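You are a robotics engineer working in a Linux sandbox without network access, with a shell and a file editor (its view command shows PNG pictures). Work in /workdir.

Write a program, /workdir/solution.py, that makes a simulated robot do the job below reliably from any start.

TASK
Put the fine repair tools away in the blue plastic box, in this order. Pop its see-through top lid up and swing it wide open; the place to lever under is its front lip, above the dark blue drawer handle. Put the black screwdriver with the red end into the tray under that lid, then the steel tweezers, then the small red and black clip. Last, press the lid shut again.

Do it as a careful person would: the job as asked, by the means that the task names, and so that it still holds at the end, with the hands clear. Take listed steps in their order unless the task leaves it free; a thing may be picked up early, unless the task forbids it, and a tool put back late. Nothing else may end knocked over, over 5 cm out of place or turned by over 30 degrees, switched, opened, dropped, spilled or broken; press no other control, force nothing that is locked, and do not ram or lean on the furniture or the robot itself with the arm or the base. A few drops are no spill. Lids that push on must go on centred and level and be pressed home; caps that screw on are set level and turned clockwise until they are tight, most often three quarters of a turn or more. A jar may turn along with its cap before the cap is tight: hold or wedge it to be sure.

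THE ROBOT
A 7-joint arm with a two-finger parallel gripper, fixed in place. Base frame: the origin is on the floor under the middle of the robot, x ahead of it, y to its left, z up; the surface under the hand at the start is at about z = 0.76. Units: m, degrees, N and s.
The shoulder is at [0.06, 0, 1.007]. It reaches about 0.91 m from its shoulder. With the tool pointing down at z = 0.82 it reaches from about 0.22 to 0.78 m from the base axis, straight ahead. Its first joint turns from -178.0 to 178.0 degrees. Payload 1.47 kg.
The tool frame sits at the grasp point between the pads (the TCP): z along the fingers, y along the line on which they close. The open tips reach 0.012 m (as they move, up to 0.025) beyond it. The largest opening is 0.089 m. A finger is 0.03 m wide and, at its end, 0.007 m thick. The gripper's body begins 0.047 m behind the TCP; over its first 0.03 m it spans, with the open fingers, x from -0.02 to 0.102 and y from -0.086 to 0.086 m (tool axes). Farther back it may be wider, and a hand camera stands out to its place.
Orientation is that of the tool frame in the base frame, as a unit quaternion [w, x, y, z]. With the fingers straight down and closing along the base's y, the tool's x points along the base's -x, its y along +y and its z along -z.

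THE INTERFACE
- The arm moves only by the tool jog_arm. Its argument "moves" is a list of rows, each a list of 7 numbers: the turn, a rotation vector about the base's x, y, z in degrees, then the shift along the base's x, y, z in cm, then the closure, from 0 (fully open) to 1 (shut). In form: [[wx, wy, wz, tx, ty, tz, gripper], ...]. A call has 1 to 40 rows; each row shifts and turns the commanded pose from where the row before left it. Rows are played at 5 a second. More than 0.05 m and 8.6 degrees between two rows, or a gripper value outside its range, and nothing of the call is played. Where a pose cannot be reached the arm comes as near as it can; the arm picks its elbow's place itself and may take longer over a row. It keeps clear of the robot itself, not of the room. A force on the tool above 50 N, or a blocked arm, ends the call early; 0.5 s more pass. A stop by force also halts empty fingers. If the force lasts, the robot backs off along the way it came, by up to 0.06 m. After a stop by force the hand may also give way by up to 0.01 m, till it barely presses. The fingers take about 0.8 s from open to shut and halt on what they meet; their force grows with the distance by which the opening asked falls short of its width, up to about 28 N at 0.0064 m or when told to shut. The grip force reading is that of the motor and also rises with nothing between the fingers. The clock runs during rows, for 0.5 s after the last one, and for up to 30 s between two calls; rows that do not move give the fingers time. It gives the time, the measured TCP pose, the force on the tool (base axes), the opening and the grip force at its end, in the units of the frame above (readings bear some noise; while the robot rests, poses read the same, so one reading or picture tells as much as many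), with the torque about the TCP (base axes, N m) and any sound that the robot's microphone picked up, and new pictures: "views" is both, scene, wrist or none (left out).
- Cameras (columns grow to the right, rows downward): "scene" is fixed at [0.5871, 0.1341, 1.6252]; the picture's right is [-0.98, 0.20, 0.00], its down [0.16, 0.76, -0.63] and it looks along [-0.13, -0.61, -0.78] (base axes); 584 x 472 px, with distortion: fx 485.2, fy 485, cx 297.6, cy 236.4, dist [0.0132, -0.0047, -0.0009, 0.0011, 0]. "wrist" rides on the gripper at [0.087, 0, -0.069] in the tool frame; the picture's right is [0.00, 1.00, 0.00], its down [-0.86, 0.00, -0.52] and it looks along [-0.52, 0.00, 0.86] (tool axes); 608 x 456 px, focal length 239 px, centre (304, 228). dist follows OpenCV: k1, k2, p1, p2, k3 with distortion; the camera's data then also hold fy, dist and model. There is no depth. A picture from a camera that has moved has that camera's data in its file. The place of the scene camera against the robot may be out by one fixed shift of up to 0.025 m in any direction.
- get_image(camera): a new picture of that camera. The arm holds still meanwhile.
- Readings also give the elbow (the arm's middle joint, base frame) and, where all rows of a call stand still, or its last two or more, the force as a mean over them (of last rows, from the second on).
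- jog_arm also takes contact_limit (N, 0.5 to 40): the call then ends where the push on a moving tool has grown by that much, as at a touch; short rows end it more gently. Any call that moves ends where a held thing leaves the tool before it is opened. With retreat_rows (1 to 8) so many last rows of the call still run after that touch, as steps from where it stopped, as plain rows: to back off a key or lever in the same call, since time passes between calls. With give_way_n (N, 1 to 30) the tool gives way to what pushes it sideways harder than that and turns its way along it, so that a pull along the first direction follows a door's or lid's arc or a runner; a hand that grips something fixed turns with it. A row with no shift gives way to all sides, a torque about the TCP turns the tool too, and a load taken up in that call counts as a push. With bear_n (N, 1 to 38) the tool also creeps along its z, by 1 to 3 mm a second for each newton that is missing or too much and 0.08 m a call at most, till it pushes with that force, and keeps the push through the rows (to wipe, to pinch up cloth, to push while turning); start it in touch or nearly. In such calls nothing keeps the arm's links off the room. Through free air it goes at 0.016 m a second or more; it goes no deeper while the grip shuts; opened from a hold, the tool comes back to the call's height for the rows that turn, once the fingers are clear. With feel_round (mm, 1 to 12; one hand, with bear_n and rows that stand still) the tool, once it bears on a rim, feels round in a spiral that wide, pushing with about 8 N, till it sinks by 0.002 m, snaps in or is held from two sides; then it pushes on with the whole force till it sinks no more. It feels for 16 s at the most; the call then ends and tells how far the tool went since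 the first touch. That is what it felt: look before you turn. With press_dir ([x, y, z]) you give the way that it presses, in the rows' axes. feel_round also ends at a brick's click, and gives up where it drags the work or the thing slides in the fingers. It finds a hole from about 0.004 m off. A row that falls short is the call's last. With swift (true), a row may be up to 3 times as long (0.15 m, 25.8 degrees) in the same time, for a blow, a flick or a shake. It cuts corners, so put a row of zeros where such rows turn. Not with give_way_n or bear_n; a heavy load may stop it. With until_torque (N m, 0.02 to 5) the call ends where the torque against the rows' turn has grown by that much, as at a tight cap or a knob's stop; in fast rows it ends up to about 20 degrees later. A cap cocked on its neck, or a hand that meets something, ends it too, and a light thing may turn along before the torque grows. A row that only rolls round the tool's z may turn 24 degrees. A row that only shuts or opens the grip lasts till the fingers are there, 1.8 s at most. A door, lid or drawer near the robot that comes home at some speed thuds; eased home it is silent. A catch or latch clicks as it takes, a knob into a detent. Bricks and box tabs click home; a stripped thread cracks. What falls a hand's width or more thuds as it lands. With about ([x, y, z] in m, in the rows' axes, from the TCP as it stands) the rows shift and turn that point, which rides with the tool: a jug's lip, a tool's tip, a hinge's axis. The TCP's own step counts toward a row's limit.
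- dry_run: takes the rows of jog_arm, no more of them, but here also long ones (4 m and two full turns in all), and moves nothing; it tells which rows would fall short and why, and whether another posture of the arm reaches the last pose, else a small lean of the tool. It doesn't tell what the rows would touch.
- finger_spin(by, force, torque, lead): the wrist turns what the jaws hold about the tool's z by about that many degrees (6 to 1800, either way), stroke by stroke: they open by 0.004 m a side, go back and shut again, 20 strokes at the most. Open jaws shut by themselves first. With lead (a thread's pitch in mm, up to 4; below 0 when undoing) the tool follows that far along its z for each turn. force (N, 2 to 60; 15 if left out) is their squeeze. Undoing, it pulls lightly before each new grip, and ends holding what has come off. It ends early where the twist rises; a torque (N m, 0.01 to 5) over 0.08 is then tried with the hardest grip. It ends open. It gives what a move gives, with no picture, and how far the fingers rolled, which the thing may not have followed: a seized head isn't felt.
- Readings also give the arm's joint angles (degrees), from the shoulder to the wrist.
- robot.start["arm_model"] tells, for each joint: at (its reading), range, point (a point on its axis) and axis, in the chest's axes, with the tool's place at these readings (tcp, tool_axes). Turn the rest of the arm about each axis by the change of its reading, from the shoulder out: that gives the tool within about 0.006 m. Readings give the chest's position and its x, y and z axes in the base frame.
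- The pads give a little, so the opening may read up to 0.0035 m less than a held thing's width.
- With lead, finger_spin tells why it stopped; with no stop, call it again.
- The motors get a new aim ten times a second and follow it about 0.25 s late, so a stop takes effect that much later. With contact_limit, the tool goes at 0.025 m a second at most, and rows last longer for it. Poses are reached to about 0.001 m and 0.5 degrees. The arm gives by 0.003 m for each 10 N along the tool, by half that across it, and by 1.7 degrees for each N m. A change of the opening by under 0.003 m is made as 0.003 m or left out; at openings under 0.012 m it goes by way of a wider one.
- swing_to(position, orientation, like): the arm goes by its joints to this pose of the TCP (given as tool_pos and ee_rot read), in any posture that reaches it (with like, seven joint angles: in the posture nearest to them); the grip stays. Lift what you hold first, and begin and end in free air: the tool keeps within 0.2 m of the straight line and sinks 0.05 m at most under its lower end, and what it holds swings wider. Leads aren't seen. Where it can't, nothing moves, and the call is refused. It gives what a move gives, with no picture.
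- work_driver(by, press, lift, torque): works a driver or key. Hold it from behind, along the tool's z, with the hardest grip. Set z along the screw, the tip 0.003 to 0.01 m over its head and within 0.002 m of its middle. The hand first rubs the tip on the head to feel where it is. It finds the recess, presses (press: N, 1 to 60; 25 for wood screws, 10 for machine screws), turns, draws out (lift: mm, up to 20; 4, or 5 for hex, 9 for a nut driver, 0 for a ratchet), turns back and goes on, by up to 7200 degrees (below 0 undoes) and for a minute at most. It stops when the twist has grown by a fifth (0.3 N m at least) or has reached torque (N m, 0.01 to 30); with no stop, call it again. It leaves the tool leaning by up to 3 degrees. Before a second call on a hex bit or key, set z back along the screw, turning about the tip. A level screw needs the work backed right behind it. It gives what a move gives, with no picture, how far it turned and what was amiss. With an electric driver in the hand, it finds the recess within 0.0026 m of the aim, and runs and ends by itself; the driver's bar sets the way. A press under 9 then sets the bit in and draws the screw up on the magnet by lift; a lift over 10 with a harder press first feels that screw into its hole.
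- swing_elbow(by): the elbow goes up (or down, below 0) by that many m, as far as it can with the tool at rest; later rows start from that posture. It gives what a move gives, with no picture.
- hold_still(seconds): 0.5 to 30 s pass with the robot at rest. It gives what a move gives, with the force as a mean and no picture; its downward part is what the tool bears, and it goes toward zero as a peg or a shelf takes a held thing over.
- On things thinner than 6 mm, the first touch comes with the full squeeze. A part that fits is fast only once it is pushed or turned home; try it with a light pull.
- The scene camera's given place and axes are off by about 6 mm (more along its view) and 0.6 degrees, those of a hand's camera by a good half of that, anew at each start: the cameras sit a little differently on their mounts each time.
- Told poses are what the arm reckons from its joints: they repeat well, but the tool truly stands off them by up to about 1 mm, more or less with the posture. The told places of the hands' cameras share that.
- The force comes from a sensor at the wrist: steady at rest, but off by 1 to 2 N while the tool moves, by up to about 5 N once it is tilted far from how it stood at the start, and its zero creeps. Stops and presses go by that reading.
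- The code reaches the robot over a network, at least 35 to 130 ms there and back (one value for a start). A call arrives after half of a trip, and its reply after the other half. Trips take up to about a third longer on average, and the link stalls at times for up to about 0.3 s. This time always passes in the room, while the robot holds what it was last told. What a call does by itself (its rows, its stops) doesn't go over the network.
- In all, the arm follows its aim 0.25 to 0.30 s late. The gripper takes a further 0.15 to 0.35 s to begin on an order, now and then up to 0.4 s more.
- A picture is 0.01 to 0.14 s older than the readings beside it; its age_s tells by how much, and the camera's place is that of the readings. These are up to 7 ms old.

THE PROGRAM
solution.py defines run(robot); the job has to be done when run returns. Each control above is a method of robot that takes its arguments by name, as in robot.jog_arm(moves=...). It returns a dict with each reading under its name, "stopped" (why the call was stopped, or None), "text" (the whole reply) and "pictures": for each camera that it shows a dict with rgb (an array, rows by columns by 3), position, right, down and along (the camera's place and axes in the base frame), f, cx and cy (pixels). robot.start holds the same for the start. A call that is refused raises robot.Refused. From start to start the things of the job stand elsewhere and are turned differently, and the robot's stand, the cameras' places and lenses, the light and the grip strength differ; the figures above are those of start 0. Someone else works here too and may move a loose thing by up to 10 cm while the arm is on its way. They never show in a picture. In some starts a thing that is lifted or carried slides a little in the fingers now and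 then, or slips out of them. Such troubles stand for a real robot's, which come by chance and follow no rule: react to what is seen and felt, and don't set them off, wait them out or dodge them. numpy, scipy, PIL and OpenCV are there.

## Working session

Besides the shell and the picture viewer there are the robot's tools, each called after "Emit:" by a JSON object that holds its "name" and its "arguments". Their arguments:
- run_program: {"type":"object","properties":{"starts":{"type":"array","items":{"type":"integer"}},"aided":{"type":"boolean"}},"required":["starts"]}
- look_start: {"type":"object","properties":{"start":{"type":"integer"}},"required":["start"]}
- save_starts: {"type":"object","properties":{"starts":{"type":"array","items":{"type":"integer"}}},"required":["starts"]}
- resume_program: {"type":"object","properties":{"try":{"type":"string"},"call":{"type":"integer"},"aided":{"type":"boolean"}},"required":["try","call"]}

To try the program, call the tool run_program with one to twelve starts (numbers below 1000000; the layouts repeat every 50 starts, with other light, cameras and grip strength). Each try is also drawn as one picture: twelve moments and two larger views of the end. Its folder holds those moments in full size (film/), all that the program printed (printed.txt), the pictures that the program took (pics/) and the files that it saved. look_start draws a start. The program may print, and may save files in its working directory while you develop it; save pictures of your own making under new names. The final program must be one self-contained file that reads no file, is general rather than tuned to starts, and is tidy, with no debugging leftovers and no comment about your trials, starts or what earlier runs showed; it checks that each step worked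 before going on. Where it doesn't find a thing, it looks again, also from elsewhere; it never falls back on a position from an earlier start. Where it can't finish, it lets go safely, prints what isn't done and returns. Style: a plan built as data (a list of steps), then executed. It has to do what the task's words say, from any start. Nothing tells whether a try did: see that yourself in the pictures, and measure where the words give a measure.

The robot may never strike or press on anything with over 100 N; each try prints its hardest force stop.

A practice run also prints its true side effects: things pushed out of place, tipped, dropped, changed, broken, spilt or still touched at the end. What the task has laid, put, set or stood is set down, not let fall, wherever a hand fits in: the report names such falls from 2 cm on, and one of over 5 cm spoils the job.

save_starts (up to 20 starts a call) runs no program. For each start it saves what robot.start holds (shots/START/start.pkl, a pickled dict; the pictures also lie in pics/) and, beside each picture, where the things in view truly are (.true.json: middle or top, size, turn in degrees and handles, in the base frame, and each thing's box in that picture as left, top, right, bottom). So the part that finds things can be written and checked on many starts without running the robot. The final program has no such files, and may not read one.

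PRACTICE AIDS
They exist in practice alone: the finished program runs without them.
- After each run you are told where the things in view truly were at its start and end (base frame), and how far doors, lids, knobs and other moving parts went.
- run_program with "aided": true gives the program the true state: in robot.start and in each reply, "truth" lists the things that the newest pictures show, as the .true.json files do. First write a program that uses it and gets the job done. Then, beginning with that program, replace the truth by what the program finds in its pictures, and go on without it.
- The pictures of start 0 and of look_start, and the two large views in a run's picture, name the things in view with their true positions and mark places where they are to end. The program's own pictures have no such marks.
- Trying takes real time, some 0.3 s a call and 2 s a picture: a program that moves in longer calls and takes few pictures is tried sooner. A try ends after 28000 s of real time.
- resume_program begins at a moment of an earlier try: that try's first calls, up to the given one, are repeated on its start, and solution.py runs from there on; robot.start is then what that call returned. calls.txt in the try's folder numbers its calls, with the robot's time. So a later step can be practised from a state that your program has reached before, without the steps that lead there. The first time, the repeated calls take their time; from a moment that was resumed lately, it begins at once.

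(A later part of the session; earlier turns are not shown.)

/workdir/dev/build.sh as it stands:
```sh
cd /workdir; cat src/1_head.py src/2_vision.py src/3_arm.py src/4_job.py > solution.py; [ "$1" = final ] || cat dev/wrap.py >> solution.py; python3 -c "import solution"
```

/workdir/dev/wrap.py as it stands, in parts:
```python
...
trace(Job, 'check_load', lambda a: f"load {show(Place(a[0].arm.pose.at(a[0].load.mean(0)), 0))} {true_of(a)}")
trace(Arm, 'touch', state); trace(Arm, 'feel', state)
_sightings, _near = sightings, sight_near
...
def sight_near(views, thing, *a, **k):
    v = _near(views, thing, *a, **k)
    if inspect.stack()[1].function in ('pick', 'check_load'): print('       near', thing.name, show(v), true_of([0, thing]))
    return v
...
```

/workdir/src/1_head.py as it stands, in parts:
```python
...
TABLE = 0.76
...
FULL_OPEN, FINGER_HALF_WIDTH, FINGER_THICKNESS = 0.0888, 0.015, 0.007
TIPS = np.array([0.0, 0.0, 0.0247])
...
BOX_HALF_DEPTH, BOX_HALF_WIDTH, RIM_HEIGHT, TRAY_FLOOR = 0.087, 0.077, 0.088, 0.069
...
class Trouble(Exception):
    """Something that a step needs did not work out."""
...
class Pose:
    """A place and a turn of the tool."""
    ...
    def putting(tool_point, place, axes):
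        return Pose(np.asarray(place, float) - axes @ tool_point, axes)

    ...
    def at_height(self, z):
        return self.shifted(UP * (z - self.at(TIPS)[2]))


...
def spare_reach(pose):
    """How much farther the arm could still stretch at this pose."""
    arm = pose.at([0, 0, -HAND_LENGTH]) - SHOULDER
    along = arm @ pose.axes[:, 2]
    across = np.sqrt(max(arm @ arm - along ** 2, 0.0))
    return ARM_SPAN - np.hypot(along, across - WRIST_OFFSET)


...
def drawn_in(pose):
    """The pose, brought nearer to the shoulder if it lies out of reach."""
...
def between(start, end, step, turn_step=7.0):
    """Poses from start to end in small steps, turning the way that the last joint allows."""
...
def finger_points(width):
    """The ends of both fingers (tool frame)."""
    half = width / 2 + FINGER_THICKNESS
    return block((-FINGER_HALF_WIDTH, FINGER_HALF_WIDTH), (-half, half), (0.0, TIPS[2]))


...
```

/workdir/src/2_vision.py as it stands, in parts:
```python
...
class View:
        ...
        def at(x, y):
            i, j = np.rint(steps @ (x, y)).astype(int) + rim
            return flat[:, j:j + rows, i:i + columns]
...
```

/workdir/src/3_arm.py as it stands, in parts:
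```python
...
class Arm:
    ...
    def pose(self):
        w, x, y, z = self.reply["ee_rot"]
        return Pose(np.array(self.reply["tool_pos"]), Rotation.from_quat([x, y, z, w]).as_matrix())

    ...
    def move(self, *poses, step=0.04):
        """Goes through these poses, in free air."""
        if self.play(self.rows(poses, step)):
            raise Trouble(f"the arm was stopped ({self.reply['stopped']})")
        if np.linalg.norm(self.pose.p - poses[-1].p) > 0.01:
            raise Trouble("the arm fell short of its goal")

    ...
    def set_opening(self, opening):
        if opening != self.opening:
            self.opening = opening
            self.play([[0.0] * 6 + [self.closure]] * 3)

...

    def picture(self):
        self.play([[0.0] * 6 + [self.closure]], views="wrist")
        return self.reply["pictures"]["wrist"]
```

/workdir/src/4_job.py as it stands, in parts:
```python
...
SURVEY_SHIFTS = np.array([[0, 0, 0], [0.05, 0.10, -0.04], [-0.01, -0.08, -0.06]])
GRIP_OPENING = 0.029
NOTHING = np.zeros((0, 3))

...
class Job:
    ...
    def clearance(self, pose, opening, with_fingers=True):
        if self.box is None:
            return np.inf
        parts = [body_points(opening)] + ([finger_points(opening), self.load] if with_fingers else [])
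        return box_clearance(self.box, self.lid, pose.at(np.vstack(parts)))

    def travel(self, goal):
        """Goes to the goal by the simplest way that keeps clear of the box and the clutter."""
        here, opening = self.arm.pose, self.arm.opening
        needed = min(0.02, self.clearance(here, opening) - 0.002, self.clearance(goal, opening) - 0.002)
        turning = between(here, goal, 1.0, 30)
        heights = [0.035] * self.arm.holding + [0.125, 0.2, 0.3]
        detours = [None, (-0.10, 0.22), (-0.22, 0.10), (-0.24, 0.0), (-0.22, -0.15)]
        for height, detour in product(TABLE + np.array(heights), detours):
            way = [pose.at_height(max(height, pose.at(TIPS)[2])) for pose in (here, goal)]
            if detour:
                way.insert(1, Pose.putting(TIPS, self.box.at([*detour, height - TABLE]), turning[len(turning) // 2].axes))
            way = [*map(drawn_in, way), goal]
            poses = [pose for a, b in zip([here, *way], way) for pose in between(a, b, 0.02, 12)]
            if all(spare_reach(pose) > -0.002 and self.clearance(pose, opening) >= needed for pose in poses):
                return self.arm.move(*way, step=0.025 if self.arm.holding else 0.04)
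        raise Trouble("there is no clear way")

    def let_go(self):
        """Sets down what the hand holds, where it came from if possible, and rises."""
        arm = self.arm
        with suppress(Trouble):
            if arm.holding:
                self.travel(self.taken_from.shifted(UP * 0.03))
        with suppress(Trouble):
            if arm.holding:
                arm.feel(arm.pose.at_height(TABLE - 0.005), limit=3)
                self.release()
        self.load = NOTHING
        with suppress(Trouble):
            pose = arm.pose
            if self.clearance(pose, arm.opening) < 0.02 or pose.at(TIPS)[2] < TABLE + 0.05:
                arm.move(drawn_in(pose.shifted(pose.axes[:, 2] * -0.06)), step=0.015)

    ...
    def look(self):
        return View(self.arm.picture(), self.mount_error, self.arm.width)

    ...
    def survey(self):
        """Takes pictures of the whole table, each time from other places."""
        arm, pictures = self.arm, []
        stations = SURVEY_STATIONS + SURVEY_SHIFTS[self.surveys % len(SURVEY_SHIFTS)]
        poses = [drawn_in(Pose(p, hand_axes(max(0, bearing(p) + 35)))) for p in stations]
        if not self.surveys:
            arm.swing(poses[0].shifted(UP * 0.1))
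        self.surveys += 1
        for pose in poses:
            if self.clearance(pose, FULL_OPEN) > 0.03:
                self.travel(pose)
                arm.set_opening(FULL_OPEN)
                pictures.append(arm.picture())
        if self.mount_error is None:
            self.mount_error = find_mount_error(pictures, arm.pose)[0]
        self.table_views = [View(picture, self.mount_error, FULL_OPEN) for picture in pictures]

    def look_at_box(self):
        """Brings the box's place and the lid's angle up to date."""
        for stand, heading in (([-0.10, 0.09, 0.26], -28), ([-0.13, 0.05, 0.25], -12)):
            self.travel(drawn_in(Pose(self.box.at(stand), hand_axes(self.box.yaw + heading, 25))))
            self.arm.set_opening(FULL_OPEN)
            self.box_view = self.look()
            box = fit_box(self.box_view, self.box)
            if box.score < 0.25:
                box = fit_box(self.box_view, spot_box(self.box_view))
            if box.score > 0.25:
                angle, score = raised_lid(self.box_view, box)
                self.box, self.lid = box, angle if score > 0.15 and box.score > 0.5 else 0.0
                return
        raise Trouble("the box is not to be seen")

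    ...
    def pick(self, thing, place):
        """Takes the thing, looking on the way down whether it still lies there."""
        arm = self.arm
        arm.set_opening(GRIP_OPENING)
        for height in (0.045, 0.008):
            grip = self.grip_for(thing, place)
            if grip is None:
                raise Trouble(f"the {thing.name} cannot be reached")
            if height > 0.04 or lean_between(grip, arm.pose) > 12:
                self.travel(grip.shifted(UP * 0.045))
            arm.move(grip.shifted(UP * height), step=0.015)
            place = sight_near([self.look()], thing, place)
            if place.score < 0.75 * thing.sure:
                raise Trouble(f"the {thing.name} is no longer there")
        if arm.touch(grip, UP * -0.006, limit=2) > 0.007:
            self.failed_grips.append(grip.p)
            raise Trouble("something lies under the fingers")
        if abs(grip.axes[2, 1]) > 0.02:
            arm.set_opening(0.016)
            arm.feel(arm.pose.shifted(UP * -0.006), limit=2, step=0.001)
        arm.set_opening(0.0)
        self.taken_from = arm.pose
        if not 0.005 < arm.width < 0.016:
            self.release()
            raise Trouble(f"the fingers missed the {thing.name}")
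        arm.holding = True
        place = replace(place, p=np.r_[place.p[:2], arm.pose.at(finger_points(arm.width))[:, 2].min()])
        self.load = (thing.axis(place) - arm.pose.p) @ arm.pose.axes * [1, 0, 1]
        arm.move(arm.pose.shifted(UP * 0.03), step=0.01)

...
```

```bash
cd /workdir; grep -v '^$' runs/010_start10/printed.txt | cut -c1-190; tail -n 3005 runs/010_start2/printed.txt | grep -v '^$' | cut -c1-150
```

```text
  24.4 find_mount_error  -> [ 0.0062963  -0.0004321   0.00012346] 1.3065 
  33.2 raised_lid  -> 47.0000 0.08605388 
  33.2 look_at_box  -> None [0.5740 -0.5198 0.760 y0 s0.46] lid 0.0 true -0.0 [0.575, -0.52, 0.804]
  45.5 feel  -> True <[0.508, -0.5208, 0.8742] h90 pitch-0 side-80 spare0.160> F[-2.0, 0.0, -0.6] w0.0888 j[-67, 41, -1, 99, 101, 69, -50] stopped in row 12: 
  45.5 touch  -> 0.0002 <[0.508, -0.5208, 0.8742] h90 pitch-0 side-80 spare0.160> F[-2.0, 0.0, -0.6] w0.0888 j[-67, 41, -1, 99, 101, 69, -50] stopped in row 12: 
  48.9 feel  -> False <[0.5094, -0.52, 0.9099] h90 pitch0 side-80 spare0.166> F[-1.6, 0.0, -1.1] w0.0888 j[-66, 37, -2, 100, 100, 68, -46]  
  58.7 feel  -> False <[0.6315, -0.5206, 1.0288] h90 pitch-0 side-55 spare0.070> F[-1.6, 0.1, -0.7] w0.0888 j[-47, 36, -9, 72, 65, 52, 3]  
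  66.8 raised_lid  -> 68.0000 0.47678733 
  66.8 look_at_box  -> None [0.5740 -0.5204 0.760 y-0 s0.67] lid 68.0 true 67.8 [0.574, -0.52, 0.804]
  84.2 feel  -> False <[0.6895, -0.5202, 0.9631] h90 pitch-0 side-85 spare0.077> F[-1.8, 0.1, -0.5] w0.0 j[-47, 50, -8, 74, 113, 60, -37]  
  95.4 raised_lid  -> 89.0000 0.5895802 
  95.4 look_at_box  -> None [0.5722 -0.5202 0.760 y-0 s0.61] lid 89.0 true 90.9 [0.575, -0.52, 0.804]
       sightings screwdriver [0.7863 -0.2077 0.760 y55 s0.51] [0.8035 -0.2702 0.760 y-27 s0.28] [0.7235 -0.2121 0.760 y135 s0.26] [0.7125 -0.2665 0.760 y-158 s0.24] true [0.787, -0.205, 0.76
  95.4 grip_for screwdriver -> <[0.7793, -0.2175, 0.7662] h56 pitch20 side-3 spare0.010> [0.7863 -0.2077 0.760 y55 s0.51]
 113.7 look_closer screwdriver -> [0.7868 -0.2057 0.760 y55 s0.68] true [0.787, -0.205, 0.767] 55.0 tilt 0
 115.8 grip_for screwdriver -> <[0.7798, -0.2155, 0.7662] h56 pitch20 side-3 spare0.010> [0.7868 -0.2057 0.760 y55 s0.68]
       near screwdriver [0.7883 -0.2032 0.760 y55 s0.61] true [0.787, -0.205, 0.767] 55.0 tilt 0
 119.0 grip_for screwdriver -> <[0.7813, -0.213, 0.7662] h56 pitch20 side-3 spare0.010> [0.7883 -0.2032 0.760 y55 s0.61]
       near screwdriver [0.7903 -0.2012 0.760 y56 s0.51] true [0.787, -0.205, 0.767] 55.0 tilt 0
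 123.9 feel  -> True <[0.7815, -0.2132, 0.7697] h55 pitch20 side-3 spare0.010> F[-0.3, 0.2, 1.7] w0.0293 j[-21, 68, -4, 42, 25, 64, 93] stopped in row 9:  
 125.1 feel  -> True <[0.7815, -0.2131, 0.7697] h56 pitch20 side-3 spare0.009> F[-0.4, 0.5, 2.0] w0.0293 j[-21, 69, -4, 41, 25, 64, 93] stopped in row 3:  
 126.5 feel  -> True <[0.7814, -0.2131, 0.7697] h56 pitch20 side-3 spare0.009> F[-0.1, 0.4, 1.5] w0.0293 j[-21, 69, -4, 41, 25, 64, 93] stopped in row 4:  
 126.5 touch  -> 0.0035 <[0.7814, -0.2131, 0.7697] h56 pitch20 side-3 spare0.009> F[-0.1, 0.4, 1.5] w0.0293 j[-21, 69, -4, 41, 25, 64, 93] stopped in row 4:  
 129.4 feel  -> True <[0.7815, -0.2132, 0.7696] h56 pitch20 side-3 spare0.009> F[-0.2, 0.1, 2.0] w0.0161 j[-21, 69, -4, 41, 25, 64, 93] stopped in row 4:  
 132.3 lay_pose screwdriver -> <[0.5572, -0.5562, 0.8341] h-0 pitch20 side0 spare0.032> 
While trying to put the screwdriver into the tray: it slipped out of the fingers.
   TROUBLE <run_path>.Slipped: it slipped out of the fingers <[0.7675, -0.2094, 0.8838] h56 pitch20 side-3 spare0.012> F[-0.2, 0.0, 1.8] w0.0 j[-21, 57, -4, 44, 24, 73, 95] stopped in row 4:
   MOVED precision screwdriver [0.787, -0.205, 0.767] 55.0 -> [0.779, -0.205, 0.767] 57.0 60 at tray precision screwdriver
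 141.2 raised_lid  -> 88.0000 0.61512375 
 141.2 look_at_box  -> None [0.5740 -0.5207 0.760 y-0 s0.64] lid 88.0 true 90.9 [0.575, -0.52, 0.804]
       sightings screwdriver [0.6477 -0.4570 0.829 y-34 s0.01] [0.5954 -0.4634 0.829 y-110 s0.01] [0.5608 -0.4471 0.829 y-90 s0.01] true [0.779, -0.205, 0.767] 57.0 tilt 60
       sightings screwdriver [0.7799 -0.2067 0.760 y58 s0.42] [0.7274 -0.2054 0.760 y120 s0.32] [0.7070 -0.2300 0.760 y158 s0.28] [0.7964 -0.2729 0.760 y-29 s0.26] true [0.779, -0.205, 0.767
 163.1 grip_for screwdriver -> <[0.7736, -0.2169, 0.7635] h58 pitch5 side-6 spare0.012> [0.7799 -0.2067 0.760 y58 s0.42]
 180.6 look_closer screwdriver -> [0.7799 -0.2052 0.760 y57 s0.67] true [0.779, -0.205, 0.767] 57.0 tilt 60
 182.8 grip_for screwdriver -> <[0.7734, -0.2153, 0.7635] h57 pitch5 side-6 spare0.013> [0.7799 -0.2052 0.760 y57 s0.67]
       near screwdriver [0.7799 -0.2047 0.760 y57 s0.64] true [0.779, -0.205, 0.767] 57.0 tilt 60
 185.9 grip_for screwdriver -> <[0.7733, -0.2147, 0.765] h57 pitch15 side-3 spare0.010> [0.7799 -0.2047 0.760 y57 s0.64]
       near screwdriver [0.7819 -0.2017 0.760 y57 s0.53] true [0.779, -0.205, 0.767] 57.0 tilt 60
 190.2 feel  -> True <[0.7737, -0.2142, 0.7684] h57 pitch15 side-3 spare0.009> F[-0.3, 0.2, 1.3] w0.0293 j[-19, 69, -6, 41, 21, 66, 94] stopped in row 6:  
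 191.5 feel  -> True <[0.7736, -0.2142, 0.7683] h57 pitch15 side-3 spare0.009> F[-0.2, 0.2, 1.5] w0.0293 j[-19, 68, -6, 41, 21, 66, 94] stopped in row 4:  
 192.6 feel  -> True <[0.7735, -0.2143, 0.7684] h57 pitch15 side-3 spare0.011> F[-0.3, 0.3, 1.6] w0.0293 j[-19, 68, -6, 43, 22, 65, 94] stopped in row 3:  
 192.6 touch  -> 0.0034 <[0.7735, -0.2143, 0.7684] h57 pitch15 side-3 spare0.011> F[-0.3, 0.3, 1.6] w0.0293 j[-19, 68, -6, 43, 22, 65, 94] stopped in row 3:  
 195.5 feel  -> True <[0.7735, -0.2142, 0.7683] h57 pitch15 side-3 spare0.011> F[-0.4, 0.9, 1.6] w0.0163 j[-19, 68, -6, 43, 21, 65, 94] stopped in row 4:  
 198.7 lay_pose screwdriver -> <[0.5588, -0.5567, 0.8328] h-0 pitch15 side0 spare0.017> 
       near screwdriver [0.5683 -0.5561 0.870 y0 s0.41] true [0.571, -0.556, 0.874] 0.0 tilt 64
 206.0 check_load screwdriver -> None load [0.5682 -0.5563 0.870 y0 s0.00] true [0.571, -0.556, 0.874] 0.0 tilt 64
 206.0 lay_pose screwdriver -> <[0.5653, -0.5564, 0.8335] h0 pitch15 side-3 spare0.023> 
 209.0 feel  -> False <[0.5647, -0.5565, 0.8397] h1 pitch15 side-3 spare0.023> F[-0.8, -0.2, -0.6] w0.01 j[-40, 58, -22, 52, 32, 63, 116]  
 211.1 feel  -> True <[0.5649, -0.5567, 0.8354] h0 pitch15 side-3 spare0.023> F[-0.6, -0.2, 0.0] w0.01 j[-40, 58, -22, 52, 32, 62, 116] stopped in row 8:  
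 211.1 touch  -> -0.0000 <[0.5649, -0.5567, 0.8354] h0 pitch15 side-3 spare0.023> F[-0.6, -0.2, 0.0] w0.01 j[-40, 58, -22, 52, 32, 62, 116] stopped in row 8:  
 220.3 raised_lid  -> 89.0000 0.61451215 
 220.3 look_at_box  -> None [0.5738 -0.5202 0.760 y-0 s0.68] lid 89.0 true 90.9 [0.575, -0.52, 0.804]
       sightings screwdriver [0.5728 -0.5534 0.829 y-1 s0.60] [0.4982 -0.5966 0.829 y-121 s0.14] [0.5463 -0.5989 0.829 y-64 s0.08] true [0.576, -0.555, 0.834] 0.0 tilt 60
       sightings tweezers [0.2725 -0.2476 0.760 y61 s0.70] [0.5294 0.0636 0.760 y88 s0.58] [0.6168 -0.0558 0.760 y-92 s0.57] [0.7423 0.0829 0.760 y-85 s0.56] true [0.272, -0.248, 0.76] 62.0 
 220.3 grip_for tweezers -> <[0.2686, -0.2546, 0.76] h61 pitch-0 side0 spare0.395> [0.2725 -0.2476 0.760 y61 s0.70]
 255.5 look_closer tweezers -> [0.2735 -0.2476 0.760 y62 s0.70] true [0.272, -0.248, 0.76] 62.0 tilt 2
 257.8 grip_for tweezers -> <[0.2697, -0.2547, 0.76] h62 pitch-0 side0 spare0.394> [0.2735 -0.2476 0.760 y62 s0.70]
       near tweezers [0.2735 -0.2471 0.760 y61 s0.75] true [0.272, -0.248, 0.76] 62.0 tilt 2
 261.1 grip_for tweezers -> <[0.2696, -0.2541, 0.76] h61 pitch-0 side0 spare0.394> [0.2735 -0.2471 0.760 y61 s0.75]
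       near tweezers [0.2735 -0.2471 0.760 y62 s0.70] true [0.272, -0.248, 0.76] 62.0 tilt 2
 266.0 feel  -> True <[0.2701, -0.2542, 0.7605] h61 pitch0 side0 spare0.393> F[-0.2, 0.6, 0.4] w0.0293 j[-7, -6, -45, 157, -9, 27, 75] stopped in row 10: 
 266.0 touch  -> 0.0005 <[0.2701, -0.2542, 0.7605] h61 pitch0 side0 spare0.393> F[-0.2, 0.6, 0.4] w0.0293 j[-7, -6, -45, 157, -9, 27, 75] stopped in row 10: 
 269.2 lay_pose tweezers -> <[0.566, -0.4842, 0.829] h-0 pitch0 side0 spare0.018> 
       near tweezers [0.5717 -0.4842 0.872 y-0 s0.41] true [0.272, -0.248, 0.76] 62.0 tilt 2
 274.9 check_load tweezers -> None load [0.5715 -0.4844 0.871 y0 s0.00] true [0.272, -0.248, 0.76] 62.0 tilt 2
 274.9 lay_pose tweezers -> <[0.5695, -0.4842, 0.829] h-0 pitch0 side0 spare0.015> 
 278.1 feel  -> False <[0.5691, -0.4844, 0.8353] h-0 pitch-0 side0 spare0.012> F[-0.5, -0.1, 0.5] w0.0096 j[-31, 62, -32, 44, 28, 80, 127]  
 280.4 feel  -> True <[0.5697, -0.4841, 0.8308] h-0 pitch0 side0 spare0.015> F[-0.2, -0.3, 0.9] w0.0096 j[-30, 62, -32, 46, 28, 78, 127] stopped in row 9:  
 280.4 touch  -> -0.0002 <[0.5697, -0.4841, 0.8308] h-0 pitch0 side0 spare0.015> F[-0.2, -0.3, 0.9] w0.0096 j[-30, 62, -32, 46, 28, 78, 127] stopped in row 9:  
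 289.7 raised_lid  -> 89.0000 0.64296025 
 289.7 look_at_box  -> None [0.5740 -0.5204 0.760 y-0 s0.67] lid 89.0 true 90.9 [0.575, -0.52, 0.804]
       sightings tweezers [0.5768 -0.4849 0.829 y-2 s0.68] [0.5571 -0.4476 0.829 y-2 s0.54] [0.6166 -0.4481 0.829 y-178 s0.50] true [0.576, -0.484, 0.83] 0.0 tilt 2
       sightings clip [0.2596 -0.3553 0.760 y86 s0.51] [0.7475 -0.2471 0.760 y-22 s0.36] [0.8179 -0.1087 0.760 y150 s0.19] [0.6780 -0.1376 0.760 y-176 s0.06] true [0.259, -0.354, 0.765] 78.0
 289.7 grip_for clip -> <[0.2596, -0.3553, 0.76] h86 pitch-0 side0 spare0.317> [0.2596 -0.3553 0.760 y86 s0.51]
 300.5 look_closer clip -> [0.2611 -0.3548 0.760 y86 s0.60] true [0.259, -0.354, 0.765] 78.0 tilt 0
 302.4 grip_for clip -> <[0.2611, -0.3548, 0.76] h86 pitch-0 side0 spare0.316> [0.2611 -0.3548 0.760 y86 s0.60]
       near clip [0.2606 -0.3543 0.760 y79 s0.61] true [0.259, -0.354, 0.765] 78.0 tilt 0
 305.4 grip_for clip -> <[0.2606, -0.3543, 0.76] h79 pitch-0 side0 spare0.317> [0.2606 -0.3543 0.760 y79 s0.61]
       near clip [0.2606 -0.3533 0.760 y86 s0.49] true [0.259, -0.354, 0.765] 78.0 tilt 0
 310.2 feel  -> True <[0.2607, -0.3544, 0.7606] h79 pitch-0 side-0 spare0.317> F[-0.2, -0.5, 0.8] w0.0293 j[-6, 14, -52, 141, 20, 32, 26] stopped in row 10: 
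 310.2 touch  -> 0.0006 <[0.2607, -0.3544, 0.7606] h79 pitch-0 side-0 spare0.317> F[-0.2, -0.5, 0.8] w0.0293 j[-6, 14, -52, 141, 20, 32, 26] stopped in row 10: 
 313.6 lay_pose clip -> <[0.5533, -0.5203, 0.8303] h-0 pitch0 side-6 spare0.022> 
While trying to put the clip into the tray: it slipped out of the fingers.
   TROUBLE <run_path>.Slipped: it slipped out of the fingers <[0.4043, -0.4366, 0.8846] h39 pitch-2 side-2 spare0.158> F[-0.3, -0.5, 0.1] w0.0 j[-5, 27, -53, 104, 23, 59, 74] stopped in row 
   MOVED red clip [0.259, -0.354, 0.765] 78.0 -> [0.295, -0.406, 0.765] -169.0 176 at tray red clip
 323.6 raised_lid  -> 88.0000 0.62701666 
 323.6 look_at_box  -> None [0.5738 -0.5202 0.760 y-0 s0.64] lid 88.0 true 90.9 [0.575, -0.52, 0.804]
       sightings clip [0.4866 -0.6074 0.829 y0 s0.00] [0.4866 -0.6074 0.829 y0 s0.00] [0.4866 -0.6074 0.829 y0 s0.00] true [0.295, -0.406, 0.765] -169.0 tilt 176
       sightings clip [0.2954 -0.4062 0.760 y-169 s0.63] [0.7817 -0.1203 0.760 y-45 s0.23] [0.8169 -0.1112 0.760 y124 s0.14] [0.7377 -0.5178 0.760 y139 s0.11] true [0.295, -0.406, 0.765] -16
 343.8 grip_for clip -> <[0.2954, -0.4062, 0.76] h11 pitch-0 side0 spare0.255> [0.2954 -0.4062 0.760 y-169 s0.63]
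 350.5 look_closer clip -> [0.2954 -0.4057 0.760 y-165 s0.67] true [0.295, -0.406, 0.765] -169.0 tilt 176
 352.4 grip_for clip -> <[0.2954, -0.4057, 0.76] h15 pitch-0 side0 spare0.255> [0.2954 -0.4057 0.760 y-165 s0.67]
       near clip [0.2949 -0.4062 0.760 y-172 s0.66] true [0.295, -0.406, 0.765] -169.0 tilt 176
 355.6 grip_for clip -> <[0.2949, -0.4062, 0.76] h7 pitch-0 side0 spare0.255> [0.2949 -0.4062 0.760 y-172 s0.66]
       near clip [0.2944 -0.4052 0.760 y-172 s0.36] true [0.295, -0.406, 0.765] -169.0 tilt 176
 360.5 feel  -> True <[0.2946, -0.4069, 0.7604] h8 pitch0 side0 spare0.254> F[-0.3, -0.5, 0.8] w0.0283 j[62, -33, -121, 126, -43, 44, 142] stopped in row 11: 
 360.5 touch  -> 0.0004 <[0.2946, -0.4069, 0.7604] h8 pitch0 side0 spare0.254> F[-0.3, -0.5, 0.8] w0.0283 j[62, -33, -121, 126, -43, 44, 142] stopped in row 11: 
 363.7 lay_pose clip -> <[0.5538, -0.5202, 0.8303] h-0 pitch0 side-6 spare0.022> 
       near clip [0.5291 -0.5450 0.873 y0 s0.00] true [0.554, -0.519, 0.877] -180.0 tilt 174
 368.9 check_load clip -> None load [0.5535 -0.5200 0.873 y0 s0.00] true [0.554, -0.519, 0.877] -180.0 tilt 174
 368.9 lay_pose clip -> <[0.5538, -0.5202, 0.8303] h-0 pitch0 side-6 spare0.022> 
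 372.0 feel  -> False <[0.5534, -0.5209, 0.8366] h-0 pitch0 side-6 spare0.022> F[-0.1, -0.4, 0.4] w0.012 j[115, -64, -133, 50, -47, 77, 151]  
 374.4 feel  -> True <[0.5532, -0.5205, 0.8312] h0 pitch-0 side-6 spare0.020> F[-0.3, -0.2, 0.2] w0.012 j[115, -64, -133, 49, -47, 77, 150] stopped in row 9:  
 374.4 touch  -> -0.0010 <[0.5532, -0.5205, 0.8312] h0 pitch-0 side-6 spare0.020> F[-0.3, -0.2, 0.2] w0.012 j[115, -64, -133, 49, -47, 77, 150] stopped in row 9:  
 384.0 raised_lid  -> 89.0000 0.58450335 
 384.0 look_at_box  -> None [0.5738 -0.5200 0.760 y-0 s0.64] lid 89.0 true 90.9 [0.575, -0.52, 0.804]
       sightings clip [0.5537 -0.5202 0.829 y-180 s0.57] [0.4866 -0.6072 0.829 y0 s0.00] [0.4866 -0.6072 0.829 y0 s0.00] true [0.553, -0.52, 0.835] -179.0 tilt 176
 397.9 feel  -> False <[0.7325, -0.4948, 0.9995] h155 pitch-40 side-0 spare0.025> F[-1.1, -1.0, -1.5] w0.0 j[114, -65, -111, 51, -62, 51, 7]  
 411.1 feel  -> False <[0.5247, -0.5265, 0.9012] h155 pitch-25 side0 spare0.109> F[-0.7, -0.5, -1.1] w0.0 j[80, -58, -107, 87, -58, 52, 3]  
 416.6 feel  -> True <[0.5213, -0.5263, 0.8844] h155 pitch-25 side0 spare0.117> F[-1.3, -0.4, -0.4] w0.0 j[79, -59, -108, 89, -60, 50, 5] stopped in row 25: click
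 427.2 raised_lid  -> 48.0000 0.15810275 
 427.2 look_at_box  -> None [0.5722 -0.5198 0.760 y-0 s0.44] lid 0.0 true -0.0 [0.574, -0.52, 0.804]
All three tools are in the tray and the lid is shut.
cpu 84 clock 427.2
 305.3 raised_lid  -> 58.0000 0.050825857 
 305.3 look_at_box  -> None [0.5245 -0.5217 0.760 y0 s0.45] lid 0.0 true -0.0 [0.525, -0.52, 0.804]
All three tools are in the tray and the lid is shut.
cpu 63 clock 305.3
```

```bash
cd /workdir; python3 - <<'E'
s=open('src/4_job.py').read()
a=s.index('    def travel('); b=s.index('    def let_go(')
s=s[:a]+'''    def ways_to(self, goal):
        """Ways to the goal, the best first. A held thing stays low until it is beside the box."""
        here = self.arm.pose

        def at_least(pose, height):
            return drawn_in(pose.at_height(max(TABLE + height, pose.at(TIPS)[2])))

        def beside_box(xy, height, axes):
            return drawn_in(Pose.putting(TIPS, self.box.at([*xy, height]), axes))

        if self.arm.holding and here.at(TIPS)[2] < TABLE + TRAY_FLOOR:
            for xy in sorted(DETOURS, key=lambda xy: np.linalg.norm(self.box.at([*xy, 0]) - here.p)):
                yield [beside_box(xy, CARRY_HEIGHT, goal.axes), beside_box(xy, CLUTTER_HEIGHT, goal.axes), goal]
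        turning = between(here, goal, 1.0, 30)
        for height in (CLUTTER_HEIGHT, 0.2, 0.3):
            yield [at_least(here, height), at_least(goal, height), goal]
            for xy in DETOURS:
                yield [at_least(here, height), beside_box(xy, height, turning[len(turning) // 2].axes),
                       at_least(goal, height), goal]

    def travel(self, goal):
        """Goes to the goal by the first way that keeps clear of the box and its lid."""
        here, opening = self.arm.pose, self.arm.opening
        needed = min(0.02, self.clearance(here, opening) - 0.002, self.clearance(goal, opening) - 0.002)
        for way in self.ways_to(goal):
            poses = [pose for a, b in zip([here, *way], way) for pose in between(a, b, 0.02, 12)]
            if all(spare_reach(pose) > -0.002 and self.clearance(pose, opening) >= needed for pose in poses):
                return self.arm.move(*way, step=0.015 if self.arm.holding else 0.04)
        raise Trouble("there is no clear way")

'''+s[b:]
s=s.replace('GRIP_OPENING = 0.029\n','''DETOURS = ((-0.08, 0.19), (-0.22, 0.10), (-0.23, 0.0), (-0.22, -0.15))
CARRY_HEIGHT, CLUTTER_HEIGHT = 0.035, 0.125
GRIP_OPENING = 0.029
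''')
s=s.replace('''                self.travel(pose)
                arm.set_opening(FULL_OPEN)
''','''                self.travel(pose)
                arm.raise_elbow()
                arm.set_opening(FULL_OPEN)
''')
s=s.replace('''            self.arm.set_opening(FULL_OPEN)
            self.box_view''','''            self.arm.raise_elbow()
            self.arm.set_opening(FULL_OPEN)
            self.box_view''')
s=s.replace('''            place = sight_near([self.look()], thing, place)
''','''            view = self.look()
            place = sight_near([view], thing, place)
''')
s=s.replace('''        place = replace(place, p=np.r_[place.p[:2], arm.pose.at(finger_points(arm.width))[:, 2].min()])
''','''        ground = arm.pose.at(finger_points(arm.width))[:, 2].min()
        place = sight_near([view], thing, replace(place, p=np.r_[place.p[:2], ground]))
''')
open('src/4_job.py','w').write(s)
s=open('src/3_arm.py').read()
s=s.replace('''    def picture(''','''    def raise_elbow(self):
        """Brings the elbow back up if it has drifted aside."""
        if abs(self.reply["joint angles"][2]) > 20:
            self.reply = self.robot.swing_elbow(by=0.2)

    def picture(''')
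open('src/3_arm.py','w').write(s)
E
sed -i "s/^trace(Arm, 'touch', state); /trace(Arm, 'raise_elbow', state); trace(Arm, 'touch', state); /" dev/wrap.py
sh dev/build.sh
cat > dev/sum.py <<'E'
import sys,glob,re
for f in sorted(glob.glob(f'/workdir/runs/{sys.argv[1]}*/printed.txt'),key=lambda f:int(f.split('start')[1].split('/')[0])):
    L=[l.rstrip() for l in open(f) if l.strip()]
    print('==',f.split('/')[-2],L[-2][:60],'|',L[-1])
    for l in L:
        if re.search('TROUBLE|MOVED|Traceback|Error',l) or ('look_closer' in l and '-> None' in l): print('   ',re.sub(r' F\[.*?\]| spare[-\d.]+|<run_path>.','',l.strip())[:175])
E
```

```text
(no output)
```

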